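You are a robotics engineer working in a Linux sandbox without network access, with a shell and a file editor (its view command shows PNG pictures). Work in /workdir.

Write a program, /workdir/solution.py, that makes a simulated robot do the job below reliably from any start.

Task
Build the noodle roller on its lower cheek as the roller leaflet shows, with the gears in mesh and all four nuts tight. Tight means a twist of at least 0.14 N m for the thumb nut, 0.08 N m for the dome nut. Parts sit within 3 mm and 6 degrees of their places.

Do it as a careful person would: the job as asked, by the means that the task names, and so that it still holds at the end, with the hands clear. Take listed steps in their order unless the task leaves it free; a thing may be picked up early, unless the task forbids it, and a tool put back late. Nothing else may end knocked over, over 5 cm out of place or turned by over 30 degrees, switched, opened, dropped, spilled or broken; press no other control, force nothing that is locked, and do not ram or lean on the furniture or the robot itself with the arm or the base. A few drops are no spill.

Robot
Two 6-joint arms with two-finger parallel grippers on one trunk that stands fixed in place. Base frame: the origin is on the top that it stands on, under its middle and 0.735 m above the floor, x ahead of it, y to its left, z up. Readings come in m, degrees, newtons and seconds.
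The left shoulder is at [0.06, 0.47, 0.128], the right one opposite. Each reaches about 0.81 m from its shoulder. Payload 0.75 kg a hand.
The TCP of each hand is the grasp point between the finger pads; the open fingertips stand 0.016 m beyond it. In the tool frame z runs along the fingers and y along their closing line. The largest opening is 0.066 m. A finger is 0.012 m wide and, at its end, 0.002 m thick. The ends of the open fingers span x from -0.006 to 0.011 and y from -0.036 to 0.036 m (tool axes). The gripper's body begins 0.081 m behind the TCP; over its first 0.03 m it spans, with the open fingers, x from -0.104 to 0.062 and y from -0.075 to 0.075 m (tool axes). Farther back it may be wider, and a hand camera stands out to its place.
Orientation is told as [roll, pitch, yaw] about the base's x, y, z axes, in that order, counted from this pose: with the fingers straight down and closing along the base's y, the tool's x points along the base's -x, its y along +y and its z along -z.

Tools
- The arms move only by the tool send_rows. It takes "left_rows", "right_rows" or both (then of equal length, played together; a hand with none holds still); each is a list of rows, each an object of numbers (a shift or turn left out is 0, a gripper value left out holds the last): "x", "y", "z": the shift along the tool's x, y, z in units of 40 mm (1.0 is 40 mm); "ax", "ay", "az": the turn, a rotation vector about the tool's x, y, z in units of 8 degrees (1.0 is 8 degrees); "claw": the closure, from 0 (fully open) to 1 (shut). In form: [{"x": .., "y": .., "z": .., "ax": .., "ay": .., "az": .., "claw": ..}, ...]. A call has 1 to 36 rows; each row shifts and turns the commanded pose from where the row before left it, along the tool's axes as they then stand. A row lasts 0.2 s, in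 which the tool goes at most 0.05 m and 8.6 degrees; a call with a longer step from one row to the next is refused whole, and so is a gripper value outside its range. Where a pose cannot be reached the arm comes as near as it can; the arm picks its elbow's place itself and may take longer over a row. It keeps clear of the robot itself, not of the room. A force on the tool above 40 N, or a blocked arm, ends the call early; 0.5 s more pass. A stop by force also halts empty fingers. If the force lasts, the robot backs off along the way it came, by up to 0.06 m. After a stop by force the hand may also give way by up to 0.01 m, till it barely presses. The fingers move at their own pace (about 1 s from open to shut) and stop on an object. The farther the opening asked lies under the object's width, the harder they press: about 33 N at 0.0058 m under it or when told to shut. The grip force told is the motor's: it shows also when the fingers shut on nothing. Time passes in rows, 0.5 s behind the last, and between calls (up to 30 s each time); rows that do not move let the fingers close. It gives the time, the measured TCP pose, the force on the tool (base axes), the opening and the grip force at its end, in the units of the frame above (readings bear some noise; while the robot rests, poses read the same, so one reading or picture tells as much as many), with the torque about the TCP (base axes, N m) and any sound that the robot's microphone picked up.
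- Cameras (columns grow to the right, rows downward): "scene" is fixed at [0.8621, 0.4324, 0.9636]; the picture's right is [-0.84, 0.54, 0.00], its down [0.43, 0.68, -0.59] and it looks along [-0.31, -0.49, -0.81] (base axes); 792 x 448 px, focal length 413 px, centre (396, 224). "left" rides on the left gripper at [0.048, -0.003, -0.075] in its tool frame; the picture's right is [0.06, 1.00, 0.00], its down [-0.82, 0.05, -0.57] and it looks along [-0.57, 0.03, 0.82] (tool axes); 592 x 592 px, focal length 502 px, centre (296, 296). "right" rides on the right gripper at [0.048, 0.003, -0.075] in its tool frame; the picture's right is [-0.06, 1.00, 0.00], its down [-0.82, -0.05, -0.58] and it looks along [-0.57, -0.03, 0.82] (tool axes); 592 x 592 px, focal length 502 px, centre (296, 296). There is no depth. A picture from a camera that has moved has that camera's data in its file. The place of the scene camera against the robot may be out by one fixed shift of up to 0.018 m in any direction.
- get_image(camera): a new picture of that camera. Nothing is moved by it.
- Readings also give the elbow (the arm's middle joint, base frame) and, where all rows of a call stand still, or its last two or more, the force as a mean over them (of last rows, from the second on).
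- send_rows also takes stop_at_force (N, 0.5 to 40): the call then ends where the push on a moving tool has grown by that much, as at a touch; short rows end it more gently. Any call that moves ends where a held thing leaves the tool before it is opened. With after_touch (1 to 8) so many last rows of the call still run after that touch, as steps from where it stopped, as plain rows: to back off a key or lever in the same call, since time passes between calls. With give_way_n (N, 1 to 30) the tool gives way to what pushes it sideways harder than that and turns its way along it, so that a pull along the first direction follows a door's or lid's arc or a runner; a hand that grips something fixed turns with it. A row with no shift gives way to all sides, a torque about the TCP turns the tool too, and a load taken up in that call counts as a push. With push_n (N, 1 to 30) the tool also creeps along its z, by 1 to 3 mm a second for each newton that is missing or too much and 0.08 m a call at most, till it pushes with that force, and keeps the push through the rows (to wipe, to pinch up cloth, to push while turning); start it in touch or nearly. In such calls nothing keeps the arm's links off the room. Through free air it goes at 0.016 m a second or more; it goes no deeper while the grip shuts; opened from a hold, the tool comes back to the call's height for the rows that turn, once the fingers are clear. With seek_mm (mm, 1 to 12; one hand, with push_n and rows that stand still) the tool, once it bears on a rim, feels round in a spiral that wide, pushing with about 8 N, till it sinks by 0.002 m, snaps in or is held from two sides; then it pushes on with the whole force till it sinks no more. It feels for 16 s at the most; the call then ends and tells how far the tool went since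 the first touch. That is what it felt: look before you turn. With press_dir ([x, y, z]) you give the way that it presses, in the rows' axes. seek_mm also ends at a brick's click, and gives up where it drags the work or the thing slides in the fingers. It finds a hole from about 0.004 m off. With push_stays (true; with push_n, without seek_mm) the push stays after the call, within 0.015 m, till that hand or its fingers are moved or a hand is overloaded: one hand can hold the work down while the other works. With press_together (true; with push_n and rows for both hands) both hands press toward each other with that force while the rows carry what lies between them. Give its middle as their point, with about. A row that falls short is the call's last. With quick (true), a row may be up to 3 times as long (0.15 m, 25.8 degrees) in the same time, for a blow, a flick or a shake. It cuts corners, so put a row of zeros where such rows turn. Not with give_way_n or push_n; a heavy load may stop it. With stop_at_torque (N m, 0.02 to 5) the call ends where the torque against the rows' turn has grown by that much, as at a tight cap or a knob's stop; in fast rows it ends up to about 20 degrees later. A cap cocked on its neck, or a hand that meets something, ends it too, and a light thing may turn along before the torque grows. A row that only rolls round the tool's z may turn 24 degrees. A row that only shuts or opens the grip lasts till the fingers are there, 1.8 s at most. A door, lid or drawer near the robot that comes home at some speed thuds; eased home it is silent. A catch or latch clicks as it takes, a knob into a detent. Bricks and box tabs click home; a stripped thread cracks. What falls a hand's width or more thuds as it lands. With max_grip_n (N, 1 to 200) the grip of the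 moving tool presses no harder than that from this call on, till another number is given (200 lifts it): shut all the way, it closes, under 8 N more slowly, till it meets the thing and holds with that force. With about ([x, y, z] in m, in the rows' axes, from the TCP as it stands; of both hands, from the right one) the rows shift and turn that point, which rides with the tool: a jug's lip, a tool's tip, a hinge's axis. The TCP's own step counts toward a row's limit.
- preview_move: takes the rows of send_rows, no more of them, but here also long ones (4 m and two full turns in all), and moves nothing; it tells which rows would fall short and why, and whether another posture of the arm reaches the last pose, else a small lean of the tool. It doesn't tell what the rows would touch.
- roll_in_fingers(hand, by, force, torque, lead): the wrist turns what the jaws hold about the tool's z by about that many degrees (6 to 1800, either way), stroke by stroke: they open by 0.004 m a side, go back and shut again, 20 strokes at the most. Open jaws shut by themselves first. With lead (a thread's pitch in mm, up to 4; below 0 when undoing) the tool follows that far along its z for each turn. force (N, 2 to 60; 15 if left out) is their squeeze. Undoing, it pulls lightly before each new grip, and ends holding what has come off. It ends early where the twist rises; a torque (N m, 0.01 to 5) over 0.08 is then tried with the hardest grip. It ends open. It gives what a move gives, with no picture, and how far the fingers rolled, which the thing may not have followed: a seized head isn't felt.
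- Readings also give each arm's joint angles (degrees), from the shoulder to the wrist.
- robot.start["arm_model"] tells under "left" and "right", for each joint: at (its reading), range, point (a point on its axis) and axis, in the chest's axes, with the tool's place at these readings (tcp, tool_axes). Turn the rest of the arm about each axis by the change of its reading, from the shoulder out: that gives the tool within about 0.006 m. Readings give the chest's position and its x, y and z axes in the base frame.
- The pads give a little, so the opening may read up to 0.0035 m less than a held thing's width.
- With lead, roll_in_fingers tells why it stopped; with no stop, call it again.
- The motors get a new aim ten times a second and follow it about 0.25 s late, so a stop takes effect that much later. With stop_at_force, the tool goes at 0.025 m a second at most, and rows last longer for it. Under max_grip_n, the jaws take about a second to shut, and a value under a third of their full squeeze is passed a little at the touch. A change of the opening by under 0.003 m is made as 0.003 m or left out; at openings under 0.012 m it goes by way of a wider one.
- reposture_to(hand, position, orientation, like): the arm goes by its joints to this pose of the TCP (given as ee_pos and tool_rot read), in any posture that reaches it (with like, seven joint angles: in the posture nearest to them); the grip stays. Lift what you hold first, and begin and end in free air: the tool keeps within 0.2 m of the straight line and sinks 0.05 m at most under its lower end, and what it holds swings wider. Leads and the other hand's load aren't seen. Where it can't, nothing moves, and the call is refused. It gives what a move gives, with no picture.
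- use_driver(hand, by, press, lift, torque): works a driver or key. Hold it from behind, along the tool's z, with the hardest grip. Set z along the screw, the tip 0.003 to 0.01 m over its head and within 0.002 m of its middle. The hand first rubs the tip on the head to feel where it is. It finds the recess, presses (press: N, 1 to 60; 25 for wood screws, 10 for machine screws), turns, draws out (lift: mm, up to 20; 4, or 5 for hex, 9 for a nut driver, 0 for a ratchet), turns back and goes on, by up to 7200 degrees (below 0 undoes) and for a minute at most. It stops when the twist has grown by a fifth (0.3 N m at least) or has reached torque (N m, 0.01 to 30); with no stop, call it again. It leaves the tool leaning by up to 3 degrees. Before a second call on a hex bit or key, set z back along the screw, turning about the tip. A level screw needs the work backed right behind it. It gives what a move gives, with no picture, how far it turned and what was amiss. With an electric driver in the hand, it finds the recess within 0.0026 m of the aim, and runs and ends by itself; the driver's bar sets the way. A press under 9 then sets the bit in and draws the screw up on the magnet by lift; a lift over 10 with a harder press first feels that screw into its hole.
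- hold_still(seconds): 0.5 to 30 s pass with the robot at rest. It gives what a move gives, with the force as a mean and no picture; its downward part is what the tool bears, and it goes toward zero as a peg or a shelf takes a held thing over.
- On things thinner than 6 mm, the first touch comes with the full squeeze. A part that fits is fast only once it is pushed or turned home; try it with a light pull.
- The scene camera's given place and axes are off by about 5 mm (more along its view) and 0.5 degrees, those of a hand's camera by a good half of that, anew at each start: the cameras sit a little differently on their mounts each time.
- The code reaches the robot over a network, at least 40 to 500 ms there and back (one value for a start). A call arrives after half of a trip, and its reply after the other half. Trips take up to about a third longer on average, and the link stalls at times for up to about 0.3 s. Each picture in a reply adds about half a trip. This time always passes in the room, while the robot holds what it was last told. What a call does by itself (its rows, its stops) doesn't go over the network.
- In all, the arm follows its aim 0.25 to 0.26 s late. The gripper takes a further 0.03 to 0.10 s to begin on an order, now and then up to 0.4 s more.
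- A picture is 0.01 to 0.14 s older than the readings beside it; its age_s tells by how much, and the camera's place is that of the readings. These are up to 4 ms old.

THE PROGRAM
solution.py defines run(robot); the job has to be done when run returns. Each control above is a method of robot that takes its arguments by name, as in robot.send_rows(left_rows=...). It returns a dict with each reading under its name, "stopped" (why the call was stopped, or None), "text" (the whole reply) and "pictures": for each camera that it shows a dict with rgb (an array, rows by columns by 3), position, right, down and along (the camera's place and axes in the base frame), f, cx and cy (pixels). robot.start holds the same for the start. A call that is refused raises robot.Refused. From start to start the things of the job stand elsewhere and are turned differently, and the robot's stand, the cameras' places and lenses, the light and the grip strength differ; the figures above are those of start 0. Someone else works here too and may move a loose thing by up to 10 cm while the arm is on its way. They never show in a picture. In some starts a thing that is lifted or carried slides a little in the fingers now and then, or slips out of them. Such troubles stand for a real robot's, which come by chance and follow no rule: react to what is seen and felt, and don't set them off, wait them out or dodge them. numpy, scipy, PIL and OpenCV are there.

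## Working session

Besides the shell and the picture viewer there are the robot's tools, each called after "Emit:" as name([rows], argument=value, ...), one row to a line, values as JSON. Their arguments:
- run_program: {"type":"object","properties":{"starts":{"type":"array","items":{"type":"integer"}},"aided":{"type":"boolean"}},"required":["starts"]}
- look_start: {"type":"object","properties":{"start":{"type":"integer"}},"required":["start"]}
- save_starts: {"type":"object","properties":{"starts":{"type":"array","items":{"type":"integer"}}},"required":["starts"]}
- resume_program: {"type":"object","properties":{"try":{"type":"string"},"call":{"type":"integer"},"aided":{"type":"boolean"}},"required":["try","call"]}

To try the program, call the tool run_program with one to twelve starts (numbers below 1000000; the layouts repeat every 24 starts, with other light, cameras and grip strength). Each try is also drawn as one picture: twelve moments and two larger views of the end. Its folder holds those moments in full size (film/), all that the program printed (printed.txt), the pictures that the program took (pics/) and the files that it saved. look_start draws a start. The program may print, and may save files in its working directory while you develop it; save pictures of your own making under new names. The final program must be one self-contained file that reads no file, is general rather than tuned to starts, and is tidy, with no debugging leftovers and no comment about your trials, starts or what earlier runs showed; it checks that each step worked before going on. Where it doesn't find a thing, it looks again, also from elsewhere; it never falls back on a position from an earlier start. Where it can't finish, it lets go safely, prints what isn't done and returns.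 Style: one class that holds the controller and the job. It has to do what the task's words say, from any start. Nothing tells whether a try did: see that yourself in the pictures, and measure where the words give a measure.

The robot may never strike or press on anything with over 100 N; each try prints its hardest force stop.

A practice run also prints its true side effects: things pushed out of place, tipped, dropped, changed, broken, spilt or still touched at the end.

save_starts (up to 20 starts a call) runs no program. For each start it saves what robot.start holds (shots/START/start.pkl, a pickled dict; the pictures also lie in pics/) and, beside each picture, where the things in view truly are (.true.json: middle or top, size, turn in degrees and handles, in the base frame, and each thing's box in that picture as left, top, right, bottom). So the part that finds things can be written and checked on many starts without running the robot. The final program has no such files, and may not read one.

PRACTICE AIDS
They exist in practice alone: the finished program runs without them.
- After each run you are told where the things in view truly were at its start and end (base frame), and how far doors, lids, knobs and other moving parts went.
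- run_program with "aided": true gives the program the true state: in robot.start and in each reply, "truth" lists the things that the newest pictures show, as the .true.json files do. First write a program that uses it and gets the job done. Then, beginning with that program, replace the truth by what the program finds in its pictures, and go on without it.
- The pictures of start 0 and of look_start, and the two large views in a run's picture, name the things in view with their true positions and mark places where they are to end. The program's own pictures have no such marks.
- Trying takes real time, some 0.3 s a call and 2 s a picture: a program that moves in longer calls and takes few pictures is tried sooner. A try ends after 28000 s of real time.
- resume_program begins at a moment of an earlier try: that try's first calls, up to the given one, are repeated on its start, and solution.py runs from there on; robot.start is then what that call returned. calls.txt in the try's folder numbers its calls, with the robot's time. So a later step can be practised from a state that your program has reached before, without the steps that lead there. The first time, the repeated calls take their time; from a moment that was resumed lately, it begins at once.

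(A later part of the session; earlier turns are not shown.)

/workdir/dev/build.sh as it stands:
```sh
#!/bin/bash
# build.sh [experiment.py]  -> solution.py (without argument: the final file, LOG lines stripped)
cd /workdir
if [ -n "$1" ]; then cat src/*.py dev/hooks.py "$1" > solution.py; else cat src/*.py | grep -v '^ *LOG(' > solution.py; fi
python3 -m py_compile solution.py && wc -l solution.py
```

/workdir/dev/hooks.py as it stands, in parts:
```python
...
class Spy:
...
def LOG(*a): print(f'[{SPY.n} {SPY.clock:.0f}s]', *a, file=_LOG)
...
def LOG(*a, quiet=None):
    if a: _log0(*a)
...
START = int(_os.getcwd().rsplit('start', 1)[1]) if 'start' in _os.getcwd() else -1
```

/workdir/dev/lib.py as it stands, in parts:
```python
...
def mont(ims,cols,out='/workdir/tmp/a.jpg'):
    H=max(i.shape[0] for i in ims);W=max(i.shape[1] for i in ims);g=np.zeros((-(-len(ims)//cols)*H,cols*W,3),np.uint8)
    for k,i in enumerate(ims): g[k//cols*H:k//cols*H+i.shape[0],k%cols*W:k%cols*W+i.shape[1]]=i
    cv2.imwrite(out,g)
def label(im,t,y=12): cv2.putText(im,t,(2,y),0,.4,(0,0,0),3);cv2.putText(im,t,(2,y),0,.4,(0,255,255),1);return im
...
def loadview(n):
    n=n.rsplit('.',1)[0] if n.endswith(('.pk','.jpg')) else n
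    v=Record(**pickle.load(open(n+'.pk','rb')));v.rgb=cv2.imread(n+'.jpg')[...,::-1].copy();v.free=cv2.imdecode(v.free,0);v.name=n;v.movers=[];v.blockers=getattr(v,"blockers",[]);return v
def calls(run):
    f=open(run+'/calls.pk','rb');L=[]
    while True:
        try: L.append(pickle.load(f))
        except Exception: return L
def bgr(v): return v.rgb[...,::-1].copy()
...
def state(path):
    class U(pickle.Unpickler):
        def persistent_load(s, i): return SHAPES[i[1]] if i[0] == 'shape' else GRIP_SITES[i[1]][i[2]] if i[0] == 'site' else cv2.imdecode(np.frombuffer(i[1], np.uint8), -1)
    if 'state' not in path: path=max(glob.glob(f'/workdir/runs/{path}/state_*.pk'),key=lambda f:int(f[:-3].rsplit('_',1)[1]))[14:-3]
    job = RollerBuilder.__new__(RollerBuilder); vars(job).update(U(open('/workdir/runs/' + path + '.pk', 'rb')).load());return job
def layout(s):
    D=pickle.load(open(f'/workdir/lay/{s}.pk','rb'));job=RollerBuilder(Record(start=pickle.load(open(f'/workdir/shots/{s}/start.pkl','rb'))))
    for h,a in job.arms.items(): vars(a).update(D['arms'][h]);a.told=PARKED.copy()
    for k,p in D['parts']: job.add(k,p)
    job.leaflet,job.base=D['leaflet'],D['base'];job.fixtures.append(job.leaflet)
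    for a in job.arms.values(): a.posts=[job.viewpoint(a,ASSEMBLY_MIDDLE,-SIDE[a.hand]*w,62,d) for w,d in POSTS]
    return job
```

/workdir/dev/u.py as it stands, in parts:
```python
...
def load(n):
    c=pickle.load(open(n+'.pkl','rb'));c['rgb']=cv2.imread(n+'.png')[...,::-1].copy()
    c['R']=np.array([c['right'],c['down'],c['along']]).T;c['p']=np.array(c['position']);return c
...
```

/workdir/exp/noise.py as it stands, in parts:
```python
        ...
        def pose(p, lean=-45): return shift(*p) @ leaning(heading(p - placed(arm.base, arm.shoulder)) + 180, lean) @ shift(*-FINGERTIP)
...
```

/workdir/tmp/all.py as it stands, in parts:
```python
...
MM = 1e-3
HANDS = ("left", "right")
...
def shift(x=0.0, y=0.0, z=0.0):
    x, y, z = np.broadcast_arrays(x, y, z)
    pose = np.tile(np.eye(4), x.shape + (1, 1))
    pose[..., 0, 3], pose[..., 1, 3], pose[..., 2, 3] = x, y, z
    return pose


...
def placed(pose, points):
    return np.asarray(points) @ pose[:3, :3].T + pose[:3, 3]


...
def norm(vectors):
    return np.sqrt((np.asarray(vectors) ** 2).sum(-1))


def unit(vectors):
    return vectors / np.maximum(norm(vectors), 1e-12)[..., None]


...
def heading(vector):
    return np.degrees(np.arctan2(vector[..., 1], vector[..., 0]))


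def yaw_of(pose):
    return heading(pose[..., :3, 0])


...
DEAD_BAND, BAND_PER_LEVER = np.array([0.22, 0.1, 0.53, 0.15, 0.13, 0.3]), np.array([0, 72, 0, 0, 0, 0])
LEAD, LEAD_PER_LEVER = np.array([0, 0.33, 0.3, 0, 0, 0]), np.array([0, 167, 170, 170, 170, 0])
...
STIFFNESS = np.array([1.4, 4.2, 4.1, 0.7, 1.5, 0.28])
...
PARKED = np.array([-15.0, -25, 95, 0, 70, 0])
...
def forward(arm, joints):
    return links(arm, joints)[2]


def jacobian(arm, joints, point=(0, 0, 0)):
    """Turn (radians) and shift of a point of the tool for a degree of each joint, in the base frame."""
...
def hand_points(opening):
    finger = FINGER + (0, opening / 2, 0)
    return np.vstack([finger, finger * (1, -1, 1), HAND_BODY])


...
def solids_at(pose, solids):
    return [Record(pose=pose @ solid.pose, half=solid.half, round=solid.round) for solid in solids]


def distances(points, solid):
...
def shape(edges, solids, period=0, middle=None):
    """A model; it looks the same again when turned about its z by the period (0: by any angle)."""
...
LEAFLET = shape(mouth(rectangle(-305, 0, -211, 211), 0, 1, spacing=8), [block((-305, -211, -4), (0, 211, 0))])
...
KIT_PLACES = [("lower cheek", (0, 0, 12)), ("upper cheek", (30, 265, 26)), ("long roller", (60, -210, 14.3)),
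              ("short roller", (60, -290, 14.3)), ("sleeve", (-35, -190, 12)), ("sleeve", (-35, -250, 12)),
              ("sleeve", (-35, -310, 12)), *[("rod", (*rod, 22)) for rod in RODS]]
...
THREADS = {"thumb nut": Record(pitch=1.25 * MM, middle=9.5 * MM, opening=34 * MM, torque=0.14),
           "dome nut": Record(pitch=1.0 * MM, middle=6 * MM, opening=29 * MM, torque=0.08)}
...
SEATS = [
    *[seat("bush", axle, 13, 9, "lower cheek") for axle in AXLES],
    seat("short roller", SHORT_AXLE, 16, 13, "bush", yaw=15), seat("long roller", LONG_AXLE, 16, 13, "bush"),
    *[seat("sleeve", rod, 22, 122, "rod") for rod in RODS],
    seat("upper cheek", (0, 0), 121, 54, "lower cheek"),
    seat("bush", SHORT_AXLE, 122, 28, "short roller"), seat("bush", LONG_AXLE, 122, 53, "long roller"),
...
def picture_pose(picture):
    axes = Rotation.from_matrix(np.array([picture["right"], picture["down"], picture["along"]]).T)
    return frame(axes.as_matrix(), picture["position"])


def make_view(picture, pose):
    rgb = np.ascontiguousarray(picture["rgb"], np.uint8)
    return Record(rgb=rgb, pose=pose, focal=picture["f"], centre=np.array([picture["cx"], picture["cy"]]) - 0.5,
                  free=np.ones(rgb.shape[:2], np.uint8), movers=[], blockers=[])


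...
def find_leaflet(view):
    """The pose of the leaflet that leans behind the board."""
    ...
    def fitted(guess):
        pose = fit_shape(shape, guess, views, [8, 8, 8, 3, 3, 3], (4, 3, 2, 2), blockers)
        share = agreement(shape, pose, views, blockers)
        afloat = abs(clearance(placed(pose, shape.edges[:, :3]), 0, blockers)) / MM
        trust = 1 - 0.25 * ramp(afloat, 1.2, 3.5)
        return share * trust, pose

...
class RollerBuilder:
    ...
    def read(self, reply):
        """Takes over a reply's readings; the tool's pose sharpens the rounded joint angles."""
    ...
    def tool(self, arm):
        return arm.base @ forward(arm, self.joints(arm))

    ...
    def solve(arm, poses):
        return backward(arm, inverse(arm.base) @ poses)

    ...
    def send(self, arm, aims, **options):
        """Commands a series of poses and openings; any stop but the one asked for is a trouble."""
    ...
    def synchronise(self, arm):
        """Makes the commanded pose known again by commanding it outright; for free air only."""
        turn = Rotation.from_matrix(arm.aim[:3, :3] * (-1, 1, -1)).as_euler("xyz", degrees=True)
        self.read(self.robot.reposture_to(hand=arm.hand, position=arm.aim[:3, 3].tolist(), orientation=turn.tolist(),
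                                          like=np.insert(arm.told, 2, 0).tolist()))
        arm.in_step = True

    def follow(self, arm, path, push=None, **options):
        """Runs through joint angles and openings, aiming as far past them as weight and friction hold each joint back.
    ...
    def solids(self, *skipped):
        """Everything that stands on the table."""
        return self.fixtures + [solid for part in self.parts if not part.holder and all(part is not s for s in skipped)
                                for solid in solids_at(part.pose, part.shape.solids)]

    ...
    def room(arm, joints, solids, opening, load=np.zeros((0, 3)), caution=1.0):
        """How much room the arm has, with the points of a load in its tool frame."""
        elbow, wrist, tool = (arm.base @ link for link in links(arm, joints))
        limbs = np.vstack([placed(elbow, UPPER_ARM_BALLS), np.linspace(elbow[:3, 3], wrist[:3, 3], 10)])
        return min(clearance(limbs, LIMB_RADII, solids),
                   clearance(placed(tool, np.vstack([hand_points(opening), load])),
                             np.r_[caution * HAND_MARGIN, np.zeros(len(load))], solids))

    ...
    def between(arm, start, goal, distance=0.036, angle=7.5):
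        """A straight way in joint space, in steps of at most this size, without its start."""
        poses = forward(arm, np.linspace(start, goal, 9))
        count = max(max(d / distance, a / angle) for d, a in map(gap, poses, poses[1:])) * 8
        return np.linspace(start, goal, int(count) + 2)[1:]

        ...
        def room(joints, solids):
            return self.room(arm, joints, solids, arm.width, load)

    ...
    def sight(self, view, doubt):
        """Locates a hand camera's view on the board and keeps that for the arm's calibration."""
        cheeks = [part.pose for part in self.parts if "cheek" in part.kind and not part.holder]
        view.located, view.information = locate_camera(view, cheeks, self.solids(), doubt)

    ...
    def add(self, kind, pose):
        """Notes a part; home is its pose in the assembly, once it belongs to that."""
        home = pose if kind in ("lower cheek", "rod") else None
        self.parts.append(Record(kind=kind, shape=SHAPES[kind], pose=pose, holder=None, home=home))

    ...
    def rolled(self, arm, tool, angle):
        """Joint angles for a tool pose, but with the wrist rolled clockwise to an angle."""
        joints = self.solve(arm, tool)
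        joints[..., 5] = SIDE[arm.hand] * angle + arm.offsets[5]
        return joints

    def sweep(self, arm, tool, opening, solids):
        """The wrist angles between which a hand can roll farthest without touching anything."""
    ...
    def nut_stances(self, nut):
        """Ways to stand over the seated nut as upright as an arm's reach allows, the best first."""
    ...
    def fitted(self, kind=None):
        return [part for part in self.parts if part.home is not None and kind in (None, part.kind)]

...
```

```bash
cd /workdir
cat > tmp/t.py <<'E'
exec(open('/workdir/dev/lib.py').read())
for s in map(int,sys.argv[1:]):
    D=pickle.load(open(f'/workdir/lay/{s}.pk','rb'))
    if 'new' not in D:
        st=pickle.load(open(f'/workdir/shots/{s}/start.pkl','rb'));pic=st['pictures']['scene'];g=picture_pose(pic)
        j=RollerBuilder(Record(start=st));sc=make_view(pic,D['base']@g)
        for k,p in KIT_PLACES: j.add(k,shift(*np.array(p)*MM))
        j.sight(sc,1);sc.pose=sc.located
        old=D['leaflet'];D['leaflet'],=solids_at(find_leaflet(sc)[0],LEAFLET.solids);D['new']=1
        pickle.dump(D,open(f'/workdir/lay/{s}.pk','wb'))
        o=['%s'%((D['leaflet'].pose-old.pose)[:3,3]*1e3).round()]
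    else: o=[]
    job=layout(s)
    for st in SEATS:
        p=next((p for p in job.parts if p.kind==st.kind and p.home is None),None)
        if p is None: job.add(st.kind,st.pose);p=job.parts[-1]
        p.seat,p.turn=st,np.eye(4);p.mate=min(job.fitted(st.mate), key=lambda mate: norm((mate.home - st.pose)[:3, 3]));p.pose=p.home=st.pose
        if st.kind in THREADS:
            N=job.nut_stances(p)
            for h in HANDS:
              n=next((n for n in N if n.arm.hand==h),None)
              if n and (n is N[0] or st.kind=='dome nut'):
                c=placed(st.pose,(0,0,THREADS[st.kind].middle));T=shift(*c)@n.tool;a,b=job.sweep(n.arm,T,THREADS[st.kind].opening,job.solids(p))
                o.append(f'{h[0]}{n.lean}q{job.solve(n.arm,T)[2]-n.arm.offsets[2]:.0f}[{a},{b}]')
            if not N: o.append('NONE')
    print(s,*o,flush=True)
E
export OMP_NUM_THREADS=1; timeout 570 python3 tmp/t.py $(seq 0 11) > tmp/o1 2>&1 & timeout 570 python3 tmp/t.py $(seq 12 23) > tmp/o2 2>&1; wait; cat tmp/o1 tmp/o2 | cut -c1-170
```

```text
0 [2. 4. 4.] r23q33[104,160] l23q35[-160,-104] r1q40[-160,160] l32q32[88,160] r17q36[-160,-80]
1 [ 2. -5.  4.] r32q32[120,160] l15q37[-160,160] r9q39[-160,160] l26q34[88,160] r27q32[-16,72]
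2 [2. 0. 4.] l39q27[-160,-128] l15q36[-160,160] r7q38[-160,160] l27q35[80,160]
3 [2. 1. 4.] r21q36[72,160] l9q38[-160,160] r0q56[-160,160] l21q34[72,160]
4 [ 2. -4.  4.] l13q39[-160,160] l0q59[-160,160] r7q39[-160,160] l4q41[-160,160] r25q34[-160,-72]
5 [2. 4. 4.] r16q36[-160,160] l3q39[-160,160] r0q51[-160,160] l17q36[-88,40] r13q37[-8,88]
6 [ 2. -1.  4.] l25q32[104,160] l3q39[-160,160] r0q52[-160,160] l18q37[-120,56] r13q38[-160,160]
7 [ 2. -1.  4.] l15q37[-160,160] l0q54[-160,160] r2q40[-160,160] l8q41[-160,160] r20q38[-160,-80]
8 [2. 0. 4.] r31q30[120,160] l2q41[-160,160] r8q37[-160,160] l15q38[-80,24] r26q36[-160,-80]
9 [ 5. -1.  4.] r14q35[-160,160] r17q35[-160,-56] r0q54[-160,160] l30q32[-80,-8] r12q39[-160,160]
10 [ 2. -5.  4.] r2q40[-160,160] r5q39[-160,160] r0q75[-160,160] l23q35[80,160] r0q44[-160,160]
11 [ 2. -5.  4.] r10q38[-160,160] l0q43[-160,160] r0q63[-160,160] l14q39[-160,160] r8q41[-160,160]
12 [ 2. -1.  4.] l34q29[112,160] l11q38[-160,160] l39q27[120,160] l23q34[72,160] r20q36[-160,-88]
13 [ 5. -3.  4.] r9q38[-160,160] l6q40[-160,160] r0q65[-160,160] l18q36[-80,0] r7q40[-160,160]
14 [5. 4. 4.] l4q39[-160,160] l0q72[-160,160] l9q39[-160,160] l0q50[-160,160] r29q31[-160,-88]
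15 [ 2. -0.  4.] r11q37[-160,160] l9q37[-160,160] r0q62[-160,160] l22q35[72,160] r7q40[-160,160]
16 [ 3. -1.  4.] l21q35[-160,-96] l0q44[-160,160] r7q40[-160,160] l12q37[-160,160] r23q33[-160,-80]
17 [ 5. -5.  4.] l11q38[-160,160] l0q61[-160,160] r9q37[-160,160] l3q41[-160,160] r27q34[-160,-80]
18 [2. 1. 4.] r9q36[-160,160] l11q38[-160,160] r0q63[-160,160] l23q34[80,160] r6q39[-160,160]
19 [ 3. -1.  4.] r12q36[-160,160] l5q39[-160,160] r0q59[-160,160] l19q36[-80,24] r10q40[-160,88]
20 [ 2. -1.  4.] l18q37[88,160] l0q47[-160,160] r13q38[-160,160] l9q39[-80,160] r30q31[-160,-80]
21 [ 2. -1.  4.] r23q33[-160,-104] l7q38[-160,160] r1q40[-160,160] l19q37[80,160] r21q37[-24,80]
22 [2. 0. 4.] r29q31[112,160] l0q61[-160,160] r6q37[-160,160] l3q42[-160,160] r25q34[-160,-80]
23 [2. 4. 4.] r19q34[-32,32] l5q38[-160,160] r0q43[-160,160] l18q36[-72,24] r18q37[-160,-72]
```

```bash
cd /workdir && cat > tmp/nl.py <<'E'
exec(open('/workdir/dev/lib.py').read())
def nuts(s):
    job=layout(s)
    for st in SEATS:
        p=next((p for p in job.parts if p.kind==st.kind and p.home is None),None)
        if p is None: job.add(st.kind,st.pose);p=job.parts[-1]
        p.seat,p.turn=st,np.eye(4);p.mate=min(job.fitted(st.mate), key=lambda mate: norm((mate.home - st.pose)[:3, 3]));p.pose=p.home=st.pose
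        if st.kind in THREADS: yield job,p
E
cat > tmp/t.py <<'E'
exec(open('/workdir/tmp/nl.py').read())
for s in map(int,sys.argv[1:]):
  for job,p in nuts(s):
    N=job.nut_stances(p);n=N[0]
    if n.lean<18: continue
    c=placed(p.pose,(0,0,THREADS[p.kind].middle));arm=n.arm
    print(s,p.kind,c*1e3,arm.hand,n.lean,'az %.0f'%heading(n.tool[:3,2]),'dir %.0f'%heading(c-placed(arm.base,arm.shoulder)),'leaflet',job.leaflet.pose[:3,3]*1e3)
    for ang in (-30,0,30):
        q=job.rolled(arm,shift(*c)@n.tool,ang);o=[]
        for nm,so in [('leaflet',[job.leaflet])]+[(x.kind,solids_at(x.pose,x.shape.solids)) for x in job.parts if x is not p]:
            r=job.room(arm,q,so,THREADS[p.kind].opening,caution=.5)
            if r<.003:
                P=hand_points(THREADS[p.kind].opening);d=np.min([distances(placed(arm.base@forward(arm,q),P),z) for z in so],0);o.append('%s %.0f %s'%(nm,r*1e3,(P[d.argmin()]*1e3).round()))
        print('    ',ang,*o)
E
OMP_NUM_THREADS=1 python3 tmp/t.py 0 1 2 12 22 | cut -c1-170
```

```text
0 thumb nut [ 58.    0.  140.5] right 23 az 67 dir 42 leaflet [-203.42   -1.34  131.88]
     -30 leaflet 2 [ 19.  75. -76.] upper cheek 3 [ 8. 18. 16.]
     0 leaflet 2 [ 64.  11. -86.] upper cheek 0 [  8. -18.  16.]
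     30 leaflet 2 [ 64. -11. -86.] upper cheek -1 [  8. -18.  16.]
0 thumb nut [  0.   64.  140.5] left 23 az -71 dir -46 leaflet [-203.42   -1.34  131.88]
     -30 upper cheek -1 [ 8. 18. 16.]
     0 upper cheek -0 [ 8. 18. 16.]
     30 upper cheek 3 [  8. -18.  16.]
1 thumb nut [ 58.    0.  140.5] right 32 az 68 dir 43 leaflet [-209.19  -19.99  131.88]
     -30 upper cheek 2 [ 8. 18. 16.]
     0 upper cheek -2 [  8. -18.  16.]
     30 upper cheek -4 [  8. -18.  16.]
1 dome nut [  0.   14.6 171. ] right 27 az 73 dir 48 leaflet [-209.19  -19.99  131.88]
     -30 crank -1 [ 8. 16. 16.]
     0 crank 3 [ 8. 14. 16.]
     30 crank 3 [  3. -14.  16.]
2 thumb nut [ 58.    0.  140.5] left 39 az -73 dir -48 leaflet [-206.03  -78.66  131.88]
     -30 upper cheek -5 [ 8. 17. 16.]
     0 upper cheek -3 [ 8. 18. 16.] long roller 0 [ 22. -39. -32.]
     30 upper cheek 1 [  8. -18.  16.]
2 dome nut [  0.   14.6 171. ] left 27 az -51 dir -51 leaflet [-206.03  -78.66  131.88]
     -30
     0 crank -1 [  8. -16.  16.]
     30 crank -2 [  3. -16.  16.]
12 thumb nut [ 58.    0.  140.5] left 34 az -25 dir -50 leaflet [-212.31  -42.68  131.88]
     -30 upper cheek 1 [  8. -18.  16.] long roller -2 [ 26. -17. -42.]
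     0 upper cheek -3 [  8. -18.  16.] long roller -1 [ 22. -39. -32.]
     30 upper cheek -5 [  8. -18.  16.] long roller -5 [  3. -39. -32.]
12 thumb nut [  0.  -64.  140.5] left 39 az -32 dir -57 leaflet [-212.31  -42.68  131.88]
     -30 upper cheek -0 [  8. -17.  16.]
     0 upper cheek -4 [  8. -18.  16.]
     30 upper cheek -5 [  8. -17.  16.]
12 dome nut [  0.   14.6 171. ] right 20 az 45 dir 45 leaflet [-212.31  -42.68  131.88]
     -30 leaflet 1 [ 19.  75. -76.] crank -2 [ 8. 14. 16.]
     0 leaflet 1 [ 19.  75. -76.] crank 0 [ 8. 14. 16.]
     30 leaflet 1 [ 64.  11. -86.]
22 thumb nut [ 58.    0.  140.5] right 29 az 80 dir 55 leaflet [-194.42   57.34  131.88]
     -30 upper cheek 2 [  8. -18.  16.]
     0 upper cheek -2 [  8. -18.  16.]
     30 upper cheek -3 [  8. -18.  16.]
```

```bash
cd /workdir && sed -n '19,40p' dev/trace.py; dev/rl 019_start7 1175 1400 4200; ls runs/019_start7/v | tail -30 | grep jpg | tr '\n' ' '
```

```text
    for h,arm in arms.items():
        if name=='reposture_to' and k['hand']==h: arm.aim=frame(Rotation.from_euler('xyz',k['orientation'],degrees=True).as_matrix()*(-1,1,-1),k['position'])
        rows=k.get(h+'_rows',[])
        for w in rows: arm.aim=arm.aim@twist(np.r_[np.radians([8*w.get(c,0) for c in('ax','ay','az')]),[.04*w.get(c,0) for c in 'xyz']])
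        if (rows or k.get('hand')==h) and a<=n<=b:
            T=job.tool(arm);c=backward(arm,arm.aim);C=arm.base@forward(arm,c+arm.offsets)
            f=lambda x,p=1:'['+' '.join(f'{y:.{p}f}' for y in x)+']'
            print(n,h[0],len(rows),'tip',f(placed(T,FINGERTIP)*1e3),'cmd-',f((placed(C,FINGERTIP)-placed(T,FINGERTIP))*1e3),'lead',f(c-arm.told,2),'F',f(arm.base[:3,:3]@o[h+'_ft_force']),'w%.1f'%(arm.width*1e3),*(['T',f(arm.base[:3,:3]@o[h+'_torque'],2),'q',f(arm.told,2)] if len(sys.argv)>4 else []))
1178 seated dome nut [0 -.1 5.1] yaw -.1|1184 height [.6 -1.1 4.7] was 5.1|1189 knob .0159|1189 screw left 8|1193 height [.6 .8 7.0] was 4.8|0 T77 l12 w28.9 .1 [.3 5.1 25.3]|111 T83 l94 w21.6 7.8 [-.6 1.0 10.7]|-152 T-86 l-37 w29.4 .1 [-.5 .9 12.5]|151 T50 l100 w21.3 7.5 [-.1 -.6 5.1]|-152 T-74 l-47 w29.4 0 [-.5 -1.0 5.1]|152 T75 l81 w21.6 8.7 [-.5 .1 9.0]|-152 T-69 l-70 w28.6 0 [-.4 .2 12.3]|151 T126 l31 w21.6 7.4 [0 -.4 6.5]|-112 T-67 l-68 w28.6 .2 [.6 -1.1 6.3]|111 T88 l90 w21.6 6.0 [.6 -.6 11.1]|-112 T-109 l-27 w28.6 .1 [.7 -.5 13.0]|111 T106 l92 w22.1 5.6 [-.1 0 6.5]|1243 height [-.2 0 4.6] was 4.9|-152 T-113 l-27 w29.1 .1 [.3 -.7 4.5]|152 T81 l83 w21.3 7.3 [-.6 0 10.4]|-152 T-89 l-77 w29.4 0 [-.9 .4 10.3]|151 T93 l71 w21.3 8.3 [-.6 .3 11.9]|-152 T-124 l-40 w29.1 .1 [0 -.3 12.5]|151 T87 l79 w21.3 7.8 [.1 -1.0 4.0]|-112 T-120 l-78 w29.4 .1 [5.6 4.3 3.7]|112 T123 l50 w21.3 6.9 [-.4 -.6 12.0]|-112 T-97 l-60 w29.4 .1 [-.5 -.3 13.7]|112 T91 l38 w21.8 7.6 [.8 -1.3 7.5]|-112 T-88 l-60 w29.1 .8 [1.7 -.7 4.3]|111 T75 l52 w22.1 6.0 [.7 -1.2 6.3]|1285 height [.1 -.2 2.1] was 2.5|-112 T-60 l-77 w28.9 0 [.6 -1.6 6.3]|112 T111 l50 w21.3 7.2 [.1 -.1 12.4]|-112 T-72 l-59 w29.4 .2 [.7 0 12.5]|111 T105 l60 w21.6 6.9 [-1.3 1.4 7.9]|-152 T-107 l-69 w28.6 0 [-.5 1.5 10.9]|152 T73 l62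 w21.3 8.5 [-.8 .6 11.0]|-112 T-81 l-77 w29.1 .1 [.7 -.4 11.9]|111 T103 l33 w21.6 8.0 [-.3 .1 5.4]|-152 T-106 l-79 w28.6 .1 [-1.5 2.2 5.6]|152 T109 l41 w21.3 8.2 [0 -.2 6.1]|-112 T-212 l-100 w30.2 1.5 [8.1 6.5 2.8]|112 T178 l51 w21.8 7.9 [.1 -1.2 2.8]|1332 height [-.3 -.3 .5] was .1|-112 T-215 l-107 w29.4 1.6 [8.3 6.5 .9]|112 T138 l20 w19.0 6.4 [3.1 -2.4 8.9]|-152 T-92 l-70 w28.9 0 [.1 -.9 9.8]|1354 !!held thing l|151 T-51 l9 w0.0 .7 [5.6 -2.5 9.1]|1358 height [.7 -1.7 -.9] was .0|-85 T-82 l-30 w29.1 .2 [.6 .7 5.5]|0 T-51 l5 w20.8 27.6 [.6 0 6.6]|2 T218 l51 w20.8 28.3 [.5 -.2 6.7]|2 T176 l31 w20.8 27.8 [.2 .1 6.6]|1 T188 l67 w20.8 27.7 [0 .2 6.8]|2 T212 l51 w20.8 28.5 [.2 .1 6.6]|2 T218 l61 w20.8 28.2 [.1 .1 6.5]|2 T221 l21 w20.8 27.8 [.2 .1 6.7]|2 T186 l50 w21.1 28.0 [.2 .1 6.6]|2 T240 l71 w21.1 27.5 [.2 0 6.7]|2 T147 l44 w21.1 28.2 [.2 0 6.7]|2 T206 l51 w21.1 27.8 [.1 0 6.7]|2 T246 l34 w21.1 27.8 [.2 0 6.5]|1 T252 l69 w21.1 28.4 [.3 -.2 6.5]|0 T15 l-10 w21.1 27.8 [.4 -.2 6.5]|1382 height [-1.2 0 -.1] was .0|1383 DONE|
1178.jpg 1183.jpg 1184.jpg 1192.jpg 1193.jpg 1242.jpg 1243.jpg 1284.jpg 1285.jpg 1331.jpg 1332.jpg 1357.jpg 1358.jpg 1381.jpg 1382.jpg 
```

```bash
cd /workdir && cat > tmp/t.py <<'E'
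exec(open('/workdir/dev/lib.py').read())
job=state('019_start7');L=calls('/workdir/runs/019_start7');a=job.arms['right']
for n in [1188,1189,1193,1243,1285,1332,1345,1353,1358]+list(range(1364,1383,1)):
    if L[n][0]=='get_image': n-=2
    job.read(L[n][2]);print(n,placed(job.tool(a),[0,0,.008])*1e3,(a.base[:3,:3]@L[n][2]['right_ft_force']).round(1),a.width,'%.1f'%job.arms['left'].told[5])
print(job.tool(a),a.told)
c,=job.fitted('crank');print(yaw_of(c.pose),yaw_of(c.home),[round(yaw_of(g.home),1) for g in job.fitted('gear')])
ims=[]
for n in (1192,1357,1381,1193,1358,1382):
    v=loadview(f'/workdir/runs/019_start7/v/{n}');ims.append(label(cv2.resize(bgr(v),(400,400)),str(n)))
mont(ims,3)
E
OMP_NUM_THREADS=1 python3 tmp/t.py | head -40
```

```text
1188 [-52.58  28.71 177.61] [ 0.9  0.1 -3.6] 0.0229 -9.8
1189 [-52.35  28.65 177.36] [2.7 2.4 0. ] 0.0159 -9.8
1191 [-52.32  28.53 177.56] [ 2.6  2.7 -0.9] 0.0159 -47.7
1241 [-52.77  28.73 178.26] [-0.5  0.8 -0.5] 0.0159 -159.9
1283 [-51.75  28.21 178.53] [ 1.1  0.1 -0. ] 0.0159 -159.8
1330 [-52.2   28.49 178.62] [ 1.2  0.8 -0.9] 0.0159 -159.9
1345 [-52.08  28.63 178.6 ] [ 0.6  1.2 -1.1] 0.0159 -8.0
1353 [-51.92  28.58 178.69] [1.8 0.7 0.1] 0.0159 -8.0
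1356 [-61.18  33.58 177.02] [1.2 1.2 0.8] 0.0161 -159.9
1364 [-55.07  30.24 177.84] [3.4 1.1 0.4] 0.0159 -74.0
1365 [-53.15  29.17 178.15] [ 1.5 -0.4  0.4] 0.0159 -73.9
1366 [-53.25  29.21 178.07] [ 1.3  1.3 -0.3] 0.0159 -75.5
1367 [-53.57  29.35 177.98] [ 1.3 -0.5  0.3] 0.0159 -77.7
1368 [-53.79  29.38 177.99] [ 1.  -0.6 -0. ] 0.0159 -79.3
1369 [-53.79  29.35 177.98] [ 1.  -0.4  0.1] 0.0159 -81.5
1370 [-53.71  29.31 177.99] [ 1.6 -1.2 -0.6] 0.0159 -83.4
1371 [-53.79  29.39 177.99] [ 1.6 -0.5 -0.1] 0.0159 -85.8
1372 [-53.71  29.31 177.91] [0.9 0.  0.6] 0.0159 -87.5
1373 [-53.86  29.4  177.91] [ 1.2 -0.1  0.4] 0.0159 -89.3
1374 [-53.79  29.38 177.91] [1.6 0.5 0.8] 0.0159 -91.6
1375 [-53.86  29.4  177.91] [ 1.5  0.5 -0. ] 0.0159 -93.5
1376 [-53.86  29.4  177.91] [ 2.8 -0.2  0.1] 0.0159 -95.7
1377 [-53.72  29.36 177.91] [ 2.9 -0.6  0.2] 0.0159 -97.3
1378 [-53.71  29.31 177.91] [ 1.7 -0.9  0.8] 0.0159 -97.4
1379 [-53.79  29.39 177.99] [1.6 0.7 0.5] 0.0159 -97.4
1380 [-53.79  29.39 177.99] [ 1.4 -1.1 -0. ] 0.0159 -96.9
1379 [-53.79  29.39 177.99] [1.6 0.7 0.5] 0.0159 -97.4
1380 [-53.79  29.39 177.99] [ 1.4 -1.1 -0. ] 0.0159 -96.9
[[ 0.02  0.97  0.24 -0.06]
 [ 0.15 -0.24  0.96  0.02]
 [ 0.99  0.02 -0.15  0.18]
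 [ 0.    0.    0.    1.  ]] [ 52.7   20.49 106.3  128.9   34.88  37.9 ]
163.95949434959803 164.94174176037262 [np.float64(123.6), np.float64(-18.1)]
```

View /workdir/tmp/a.jpg

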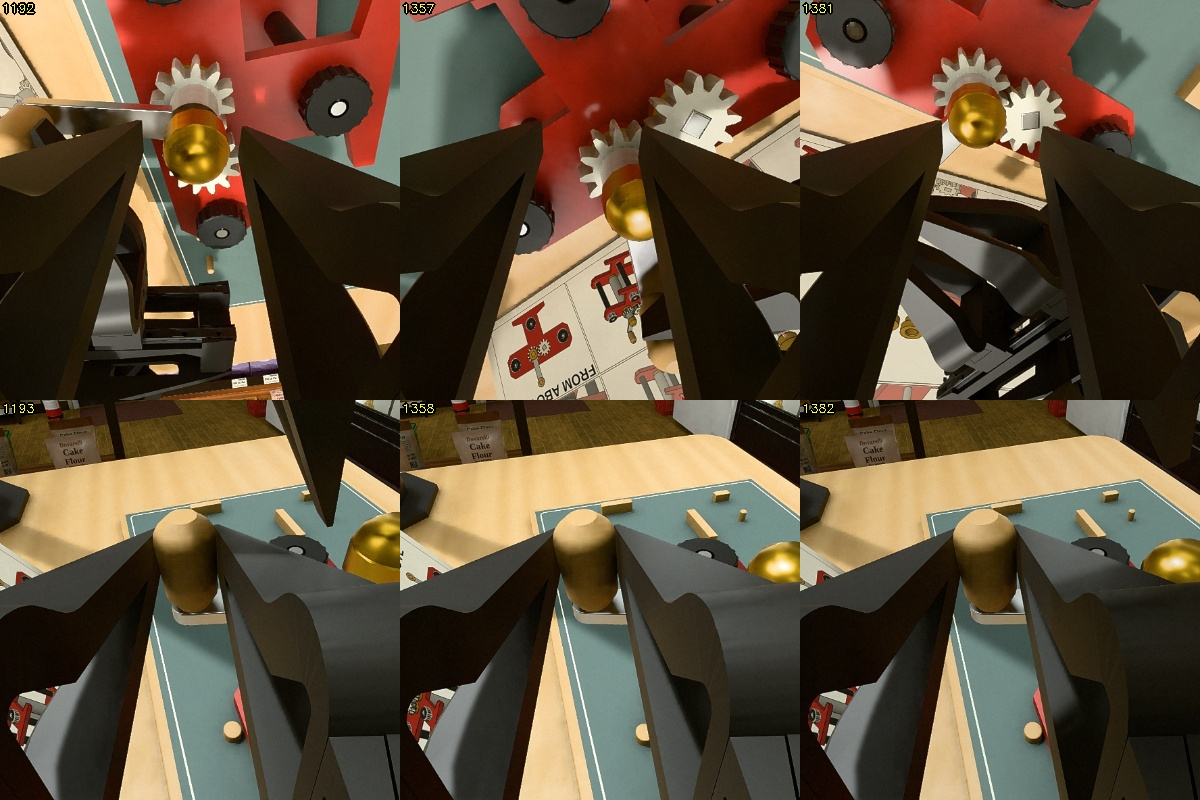

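```bash
cd /workdir
cat > tmp/t.py <<'E'
exec(open('/workdir/dev/lib.py').read())
for s in (0,1,2):
    L=calls(f'/workdir/runs/020_start{s}')
    st=pickle.load(open(f'/workdir/shots/{s}/start.pkl','rb'));job=RollerBuilder(Record(start=st));a=job.arms['left']
    q3={0:30,1:40,2:80}[s];G = np.array([-5., 58 - q3 * .6, q3, 0, 100 - q3 * .3, 0])
    for name,R in (('dips',range(24,54)),('claw',range(64,69)),('repo',range(70,85,2)),('centred',range(86,96)),('diproll',range(96,106))):
        N=[];T=[]
        for n in R:
            job.read(L[n][2]);J=np.degrees(jacobian(a,a.told));tau=-J.T@np.r_[L[n][2]['left_torque'],L[n][2]['left_ft_force']]
            N.append(a.told-G+tau/STIFFNESS);T.append(tau/STIFFNESS)
        N=np.array(N);print(q3,name,'mean',N.mean(0)[:5],'sd',N.std(0)[:5],'corr23 %.2f'%np.corrcoef(N[:,1],N[:,2])[0,1],'auto %.2f'%np.corrcoef(N[1:,2],N[:-1,2])[0,1],'tau2',np.percentile(np.array(T)[:,1],[0,50,100]),'tau3',np.percentile(np.array(T)[:,2],[0,50,100]))
E
OMP_NUM_THREADS=1 python3 tmp/t.py | sed -E 's/ +/ /g' | head -70
```

```text
30 dips mean [ 0.01 0.43 0.4 -0.07 -0.24] sd [0.25 0.46 1.35 0.18 0.85] corr23 -0.63 auto 0.13 tau2 [-0.49 0.35 0.53] tau3 [-0.93 0.25 0.63]
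30 claw mean [ 0.19 0.56 -0.98 0.03 -0.84] sd [0.18 0.22 0.65 0.11 0.82] corr23 0.94 auto 0.64 tau2 [-0.62 -0.36 0.25] tau3 [-0.97 -0.72 0.32]
30 repo mean [0.21 0.23 0.55 0.19 0.08] sd [0.09 0.13 0.67 0.07 0.21] corr23 -0.75 auto -0.10 tau2 [0.01 0.33 0.5 ] tau3 [-0.15 0.27 0.47]
30 centred mean [ 0.06 0.31 -0.02 -0.04 0.63] sd [0.22 0.23 1.07 0.22 0.82] corr23 0.49 auto 0.24 tau2 [-0.58 -0.11 0.33] tau3 [-0.62 0.07 0.88]
30 diproll mean [ 0.21 0.31 0.54 0.25 -0.21] sd [0.2 0.33 0.83 0.18 0.95] corr23 0.39 auto 0.05 tau2 [-0.41 0.03 0.45] tau3 [-0.84 -0.14 0.65]
40 dips mean [-0.02 0.25 0.75 0.03 -0.15] sd [0.24 0.33 0.92 0.17 0.87] corr23 -0.42 auto 0.49 tau2 [-0.52 0.29 0.56] tau3 [-0.94 0.35 0.74]
40 claw mean [ 0.37 -0.86 2.53 0.31 -1.27] sd [0.18 0.27 0.42 0.1 0.72] corr23 1.00 auto -0.60 tau2 [-0.28 0.25 0.3 ] tau3 [-0.62 0.27 0.33]
40 repo mean [0.14 0.39 0.67 0.13 0.36] sd [0.09 0.21 0.35 0.11 0.48] corr23 0.20 auto -0.58 tau2 [0.11 0.4 0.53] tau3 [-0.11 0.42 0.59]
40 centred mean [-0. -0.13 -0.28 -0.12 -0.29] sd [0.3 0.23 0.53 0.18 0.73] corr23 0.54 auto -0.11 tau2 [-0.55 -0.26 0.08] tau3 [-0.85 -0.3 0.27]
40 diproll mean [ 0.13 0.24 0.35 0.23 -0.4 ] sd [0.12 0.35 0.71 0.09 0.93] corr23 0.47 auto -0.19 tau2 [-0.52 -0.07 0.49] tau3 [-0.94 -0.13 0.71]
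80 dips mean [-0.11 0.23 0.62 -0.04 -0.05] sd [0.16 0.16 0.35 0.15 0.27] corr23 -0.26 auto 0.38 tau2 [-0.05 0.23 0.38] tau3 [-0.29 0.29 0.49]
80 claw mean [ 0.18 0.38 0.19 0.23 -0.06] sd [0.18 0.12 0.24 0.1 0.19] corr23 0.84 auto -0.27 tau2 [-0.1 0.12 0.28] tau3 [-0.34 -0.08 0.28]
80 repo mean [0.15 0.35 0.4 0.22 0.27] sd [0.22 0.13 0.2 0.22 0.21] corr23 -0.52 auto -0.05 tau2 [0.15 0.32 0.41] tau3 [0.21 0.32 0.46]
80 centred mean [-0.04 0.11 0.04 -0.06 0.24] sd [0.19 0.07 0.16 0.13 0.18] corr23 0.86 auto 0.03 tau2 [-0.19 -0.06 0.05] tau3 [-0.22 0.04 0.32]
80 diproll mean [0.17 0.37 0.37 0.2 0.17] sd [0.12 0.12 0.22 0.14 0.22] corr23 -0.22 auto 0.06 tau2 [0.05 0.17 0.34] tau3 [-0.09 0.17 0.41]
```

```bash
cd /workdir && cat > exp/dip2.py <<'E'
def run(robot):
  try:
    job = RollerBuilder(Spy(robot)); arm = job.arms['left']
    way = [arm.told, arm.told - (0, 16, 0, 0, 0, 0), PARKED]
    job.follow(arm, np.vstack([job.between(arm, a, b) for a, b in zip(way, way[1:])])); job.synchronise(arm)
    q3 = {3: 34, 4: 44, 5: 56}[START]
    G = np.array([-5., 58 - q3 * .6, q3, 0, 100 - q3 * .3, 0]); job.follow(arm, job.between(arm, arm.told, G)); arm.friction *= 0
    P = [0, 0, .013]; J = jacobian(arm, G, P); r = unit(forward(arm, G)[:3, 3] - arm.shoulder); r[2] = 0
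    M = np.array([r @ J[3:], J[5]])
    def exc(mm, up=0):
        d = np.zeros(6); d[2] = np.degrees(mm / 303 / np.sin(np.radians(q3 - 11.2) / 2)); d[[1, 4]] = np.linalg.solve(M[:, [1, 4]], np.array([0, up * MM]) - M[:, 2] * d[2]); return d
    def lead(s, d=0): l = jacobian(arm, G, (0, 0, -.1))[5]; return forward(arm, G + d + LEAD + LEAD_PER_LEVER * l + (DEAD_BAND - BAND_PER_LEVER * l) * s)
    def err(): return (placed(job.tool(arm), P) - placed(forward(arm, G), P)) * 1e3
    S = np.array([0, 1, -1, 0, 1, 0.]); R = np.eye(6)[5]
    def test(name, f, n=8, after=None):
        E, F = [], []
        for k in range(n):
            f(k); E.append(err()); job.send(arm, (after or []) + [.03 + .005 * (k % 2)]); F.append(err())
        LOG(name, 'mean', np.mean(E, 0), 'sd', np.std(E, 0), 'then', np.mean(F, 0), np.std(F, 0))
    test('out 2.5', lambda k: job.send(arm, [lead(-S, exc(2.5, 1))] * 2 + [lead(S)]))
    test('out 5', lambda k: job.send(arm, [lead(-S, exc(5, 1))] * 2 + [lead(S, exc(2.5, .5)), lead(S)]))
    test('out 5 centre', lambda k: job.send(arm, [lead(-S, exc(5, 1))] * 2 + [lead(S, exc(2.5, .5)), lead(S)]), after=[lead(S * .4)])
    test('in 5', lambda k: job.send(arm, [lead(S, exc(-5 if q3 > 40 else -4, 1))] * 2 + [lead(-S, exc(-2.5 if q3 > 40 else -2, .5)), lead(-S)]))
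    def rep(k):
        arm.aim = lead(-S, exc(2.5, 1)); job.synchronise(arm); arm.aim = lead(S); job.synchronise(arm)
    test('reposture', rep)
    for s in (0, .5):
        job.send(arm, [lead(-S, exc(5, 1))] * 2 + [lead(S, exc(2.5, .5)), lead(S)]); E = [err()]; job.send(arm, [lead(S * s)])
        for k in range(7): job.send(arm, [.034, lead(S * s, R * 22), .025, lead(S * s, -R * 22)], max_grip_n=8); E.append(err())
        LOG('strokes', s, np.array(E).T.round(1))
  except Exception: LOG(_tb.format_exc())
E
dev/build.sh exp/dip2.py
```

```text
2098 solution.py
```

Emit:
run_program(starts=[3,4,5])

```text
start 3: the program ran to its end; ended at 189 s after 109 calls; force stops 0; side effects: none; picture: runs/021_start3/film.png
truly, at the start (base frame, m): bush middle [0.419, -0.179, 0.02], turned -102.0 degrees; bush middle [0.614, -0.303, 0.02], turned -14.0 degrees; bush middle [0.616, -0.053, 0.02], turned -95.0 degrees; upper cheek middle [0.479, 0.222, 0.031], turned 91.0 degrees; bush middle [0.481, -0.163, 0.02], turned -162.0 degrees; spacer sleeve middle [0.389, -0.234, 0.062], turned 91.0 degrees; short roller middle [0.485, -0.333, 0.081], turned 91.0 degrees; spacer sleeve middle [0.391, -0.354, 0.062], turned 91.0 degrees; gear middle [0.589, -0.113, 0.017], turned 52.0 degrees; long roller middle [0.484, -0.253, 0.094], turned 91.0 degrees; gear middle [0.355, 0.335, 0.017], turned -114.0 degrees; spacer sleeve middle [0.39, -0.294, 0.062], turned 91.0 degrees; crank middle [0.677, 0.093, 0.016], turned 52.0 degrees; thumb nut middle [0.558, 0.338, 0.02], turned -120.0 degrees; thumb nut middle [0.659, 0.203, 0.02], turned -73.0 degrees; thumb nut middle [0.356, 0.035, 0.02], turned -9.0 degrees
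truly, at the end (base frame, m): bush middle [0.419, -0.179, 0.02], turned -102.0 degrees; bush middle [0.614, -0.303, 0.02], turned -14.0 degrees; bush middle [0.616, -0.053, 0.02], turned -95.0 degrees; upper cheek middle [0.479, 0.222, 0.031], turned 91.0 degrees; bush middle [0.481, -0.163, 0.02], turned -162.0 degrees; spacer sleeve middle [0.389, -0.234, 0.062], turned 91.0 degrees; short roller middle [0.485, -0.333, 0.081], turned 91.0 degrees; spacer sleeve middle [0.391, -0.354, 0.062], turned 91.0 degrees; gear middle [0.589, -0.113, 0.017], turned 52.0 degrees; long roller middle [0.484, -0.253, 0.094], turned 91.0 degrees; gear middle [0.355, 0.335, 0.017], turned -114.0 degrees; spacer sleeve middle [0.39, -0.294, 0.062], turned 91.0 degrees; crank middle [0.677, 0.093, 0.016], turned 52.0 degrees; thumb nut middle [0.558, 0.338, 0.02], turned -120.0 degrees; thumb nut middle [0.659, 0.203, 0.02], turned -73.0 degrees; thumb nut middle [0.356, 0.035, 0.02], turned -9.0 degrees

start 4: the program ran to its end; ended at 170 s after 109 calls; force stops 0; side effects: none; picture: runs/021_start4/film.png
truly, at the start (base frame, m): bush middle [0.325, -0.375, 0.008], turned 8.0 degrees; bush middle [0.349, -0.098, 0.02], turned 83.0 degrees; bush middle [0.629, -0.19, 0.02], turned 21.0 degrees; upper cheek middle [0.49, 0.302, 0.031], turned 86.0 degrees; bush middle [0.399, -0.257, 0.02], turned 85.0 degrees; spacer sleeve middle [0.366, -0.146, 0.062], turned 86.0 degrees; short roller middle [0.455, -0.252, 0.081], turned 86.0 degrees; spacer sleeve middle [0.359, -0.266, 0.062], turned 86.0 degrees; gear middle [0.625, 0.035, 0.017], turned 93.0 degrees; long roller middle [0.46, -0.172, 0.094], turned 86.0 degrees; gear middle [0.686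, 0.352, 0.015], turned -105.0 degrees; spacer sleeve middle [0.363, -0.206, 0.062], turned 86.0 degrees; crank middle [0.652, 0.254, 0.031], turned 171.0 degrees; thumb nut middle [0.338, 0.295, 0.01], turned -51.0 degrees; thumb nut middle [0.55, 0.081, 0.02], turned 173.0 degrees; thumb nut middle [0.355, 0.372, 0.02], turned -167.0 degrees
truly, at the end (base frame, m): bush middle [0.325, -0.375, 0.008], turned 8.0 degrees; bush middle [0.349, -0.098, 0.02], turned 83.0 degrees; bush middle [0.629, -0.19, 0.02], turned 21.0 degrees; upper cheek middle [0.49, 0.302, 0.031], turned 86.0 degrees; bush middle [0.399, -0.257, 0.02], turned 85.0 degrees; spacer sleeve middle [0.366, -0.146, 0.062], turned 86.0 degrees; short roller middle [0.455, -0.252, 0.081], turned 86.0 degrees; spacer sleeve middle [0.359, -0.266, 0.062], turned 86.0 degrees; gear middle [0.625, 0.035, 0.017], turned 93.0 degrees; long roller middle [0.46, -0.172, 0.094], turned 86.0 degrees; gear middle [0.686, 0.352, 0.015], turned -105.0 degrees; spacer sleeve middle [0.363, -0.206, 0.062], turned 86.0 degrees; crank middle [0.652, 0.254, 0.031], turned 171.0 degrees; thumb nut middle [0.338, 0.295, 0.01], turned -51.0 degrees; thumb nut middle [0.55, 0.081, 0.02], turned 173.0 degrees; thumb nut middle [0.355, 0.372, 0.02], turned -167.0 degrees

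start 5: the program ran to its end; ended at 175 s after 109 calls; force stops 0; side effects: none; picture: runs/021_start5/film.png
truly, at the start (base frame, m): bush middle [0.702, -0.258, 0.008], turned -18.0 degrees; bush middle [0.535, -0.411, 0.011], turned 58.0 degrees; bush middle [0.621, -0.393, 0.02], turned -91.0 degrees; upper cheek middle [0.466, 0.242, 0.031], turned 91.0 degrees; bush middle [0.488, -0.413, 0.009], turned -62.0 degrees; spacer sleeve middle [0.376, -0.214, 0.062], turned 91.0 degrees; short roller middle [0.472, -0.313, 0.081], turned 91.0 degrees; spacer sleeve middle [0.378, -0.334, 0.062], turned 91.0 degrees; gear middle [0.517, 0.12, 0.017], turned -66.0 degrees; long roller middle [0.471, -0.233, 0.094], turned 91.0 degrees; gear middle [0.652, 0.118, 0.017], turned 111.0 degrees; spacer sleeve middle [0.377, -0.274, 0.062], turned 91.0 degrees; crank middle [0.548, -0.069, 0.031], turned -101.0 degrees; thumb nut middle [0.63, -0.02, 0.02], turned 122.0 degrees; thumb nut middle [0.63, 0.186, 0.02], turned 153.0 degrees; thumb nut middle [0.598, 0.349, 0.02], turned -119.0 degrees
truly, at the end (base frame, m): bush middle [0.702, -0.258, 0.008], turned -18.0 degrees; bush middle [0.535, -0.411, 0.011], turned 58.0 degrees; bush middle [0.621, -0.393, 0.02], turned -91.0 degrees; upper cheek middle [0.466, 0.242, 0.031], turned 91.0 degrees; bush middle [0.488, -0.413, 0.009], turned -62.0 degrees; spacer sleeve middle [0.376, -0.214, 0.062], turned 91.0 degrees; short roller middle [0.472, -0.313, 0.081], turned 91.0 degrees; spacer sleeve middle [0.378, -0.334, 0.062], turned 91.0 degrees; gear middle [0.517, 0.12, 0.017], turned -66.0 degrees; long roller middle [0.471, -0.233, 0.094], turned 91.0 degrees; gear middle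 [0.652, 0.118, 0.017], turned 111.0 degrees; spacer sleeve middle [0.377, -0.274, 0.062], turned 91.0 degrees; crank middle [0.548, -0.069, 0.031], turned -101.0 degrees; thumb nut middle [0.63, -0.02, 0.02], turned 122.0 degrees; thumb nut middle [0.63, 0.186, 0.02], turned 153.0 degrees; thumb nut middle [0.598, 0.349, 0.02], turned -119.0 degrees
```

```bash
cd /workdir; for s in 3 4 5; do dev/lg 021_start$s; echo; done | head -60
```

```text
19 out 2.5 mean [.5 -1.8 0] sd [.5 .3 .5] then [.3 -1.5 .3] [.8 .5 .7]
35 out 5 mean [.8 -.3 0] sd [.4 .2 .5] then [.9 -.1 0] [.9 .2 .7]
51 out 5 centre mean [.9 -.3 .2] sd [.3 .2 .6] then [.3 -.2 2.1] [.6 .3 2.3]
67 in 5 mean [1.4 -.2 -1.0] sd [.4 .1 .3] then [1.2 -.2 -1.0] [.5 .1 .2]
91 reposture mean [0 -.4 .3] sd [.2 .2 .7] then [-.4 -.4 .1] [.6 .1 .3]
100 strokes 0 [[.5 .2 .2 -1. -.7 .5 -1. .5]
 [-.3 .5 0 -.4 .3 .7 -.5 .3]
 [-.4 2.2 2.8 1.8 3.5 2.2 -.4 1.2]]
109 strokes .5 [[-.6 -.2 1.2 .4 .2 .3 -.4 .4]
 [.2 -.3 .1 .1 .5 .2 -.1 .3]
 [.8 3.1 .9 2.6 2.5 2. -2.7 .5]]

19 out 2.5 mean [0 -2.4 .8] sd [1.1 .4 .9] then [.2 -2.1 .8] [1.0 .4 1.1]
35 out 5 mean [.4 -1.5 1.2] sd [.5 .4 .5] then [.4 -1.3 1.1] [.6 .5 .5]
51 out 5 centre mean [0 -1.6 1.5] sd [.9 .3 .3] then [-.3 -1.4 2.6] [.8 .2 .2]
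67 in 5 mean [-.4 -1.1 -.4] sd [.4 .2 .7] then [-1.1 -1.2 -.8] [.8 .2 .7]
91 reposture mean [.3 -1.4 1.1] sd [.2 .1 .3] then [.3 -1.4 .8] [.4 .2 .3]
100 strokes 0 [[.2 -.7 -.5 .4 -.6 .2 -.7 0]
 [-1.8 -.9 -.9 -.7 -1.4 -.6 -1.5 -1.]
 [.8 3.9 .2 -.3 1.1 2.9 .8 3.]]
109 strokes .5 [[.2 2. 2.1 .8 1.6 1.1 1. .8]
 [-.9 -1. -.4 -1.7 -1.2 -1.4 -.8 -1.4]
 [1.3 .6 -.4 -2.2 1. -.5 -1.6 -4.]]

19 out 2.5 mean [-.2 -.6 .1] sd [.6 .4 .6] then [.1 -.8 .2] [.6 .6 .5]
35 out 5 mean [0 -.5 .4] sd [.6 .2 .3] then [.3 -.5 .3] [.2 .4 .3]
51 out 5 centre mean [.7 -.7 .3] sd [.7 .1 .3] then [.8 -.5 .6] [.6 .3 .5]
67 in 5 mean [1.1 -.4 .1] sd [.5 .1 .3] then [1.1 -.4 0] [.5 .1 .3]
91 reposture mean [.3 -.3 .3] sd [.2 .3 .2] then [.5 -.3 .6] [.2 .2 .2]
100 strokes 0 [[.5 .9 1.1 1. .6 .5 .9 .7]
 [-.9 -.6 -.1 -.7 -.2 -.2 -.4 -.8]
 [.4 1.7 1.9 1.7 1.4 1.3 1.9 .6]]
109 strokes .5 [[.7 1.5 .7 1. 1.7 1.2 .5 .1]
 [-.3 -.1 -.5 -.3 .1 -.3 -.2 -.1]
 [.4 2.4 2. 2. 1.4 1.3 1.1 .3]]
```

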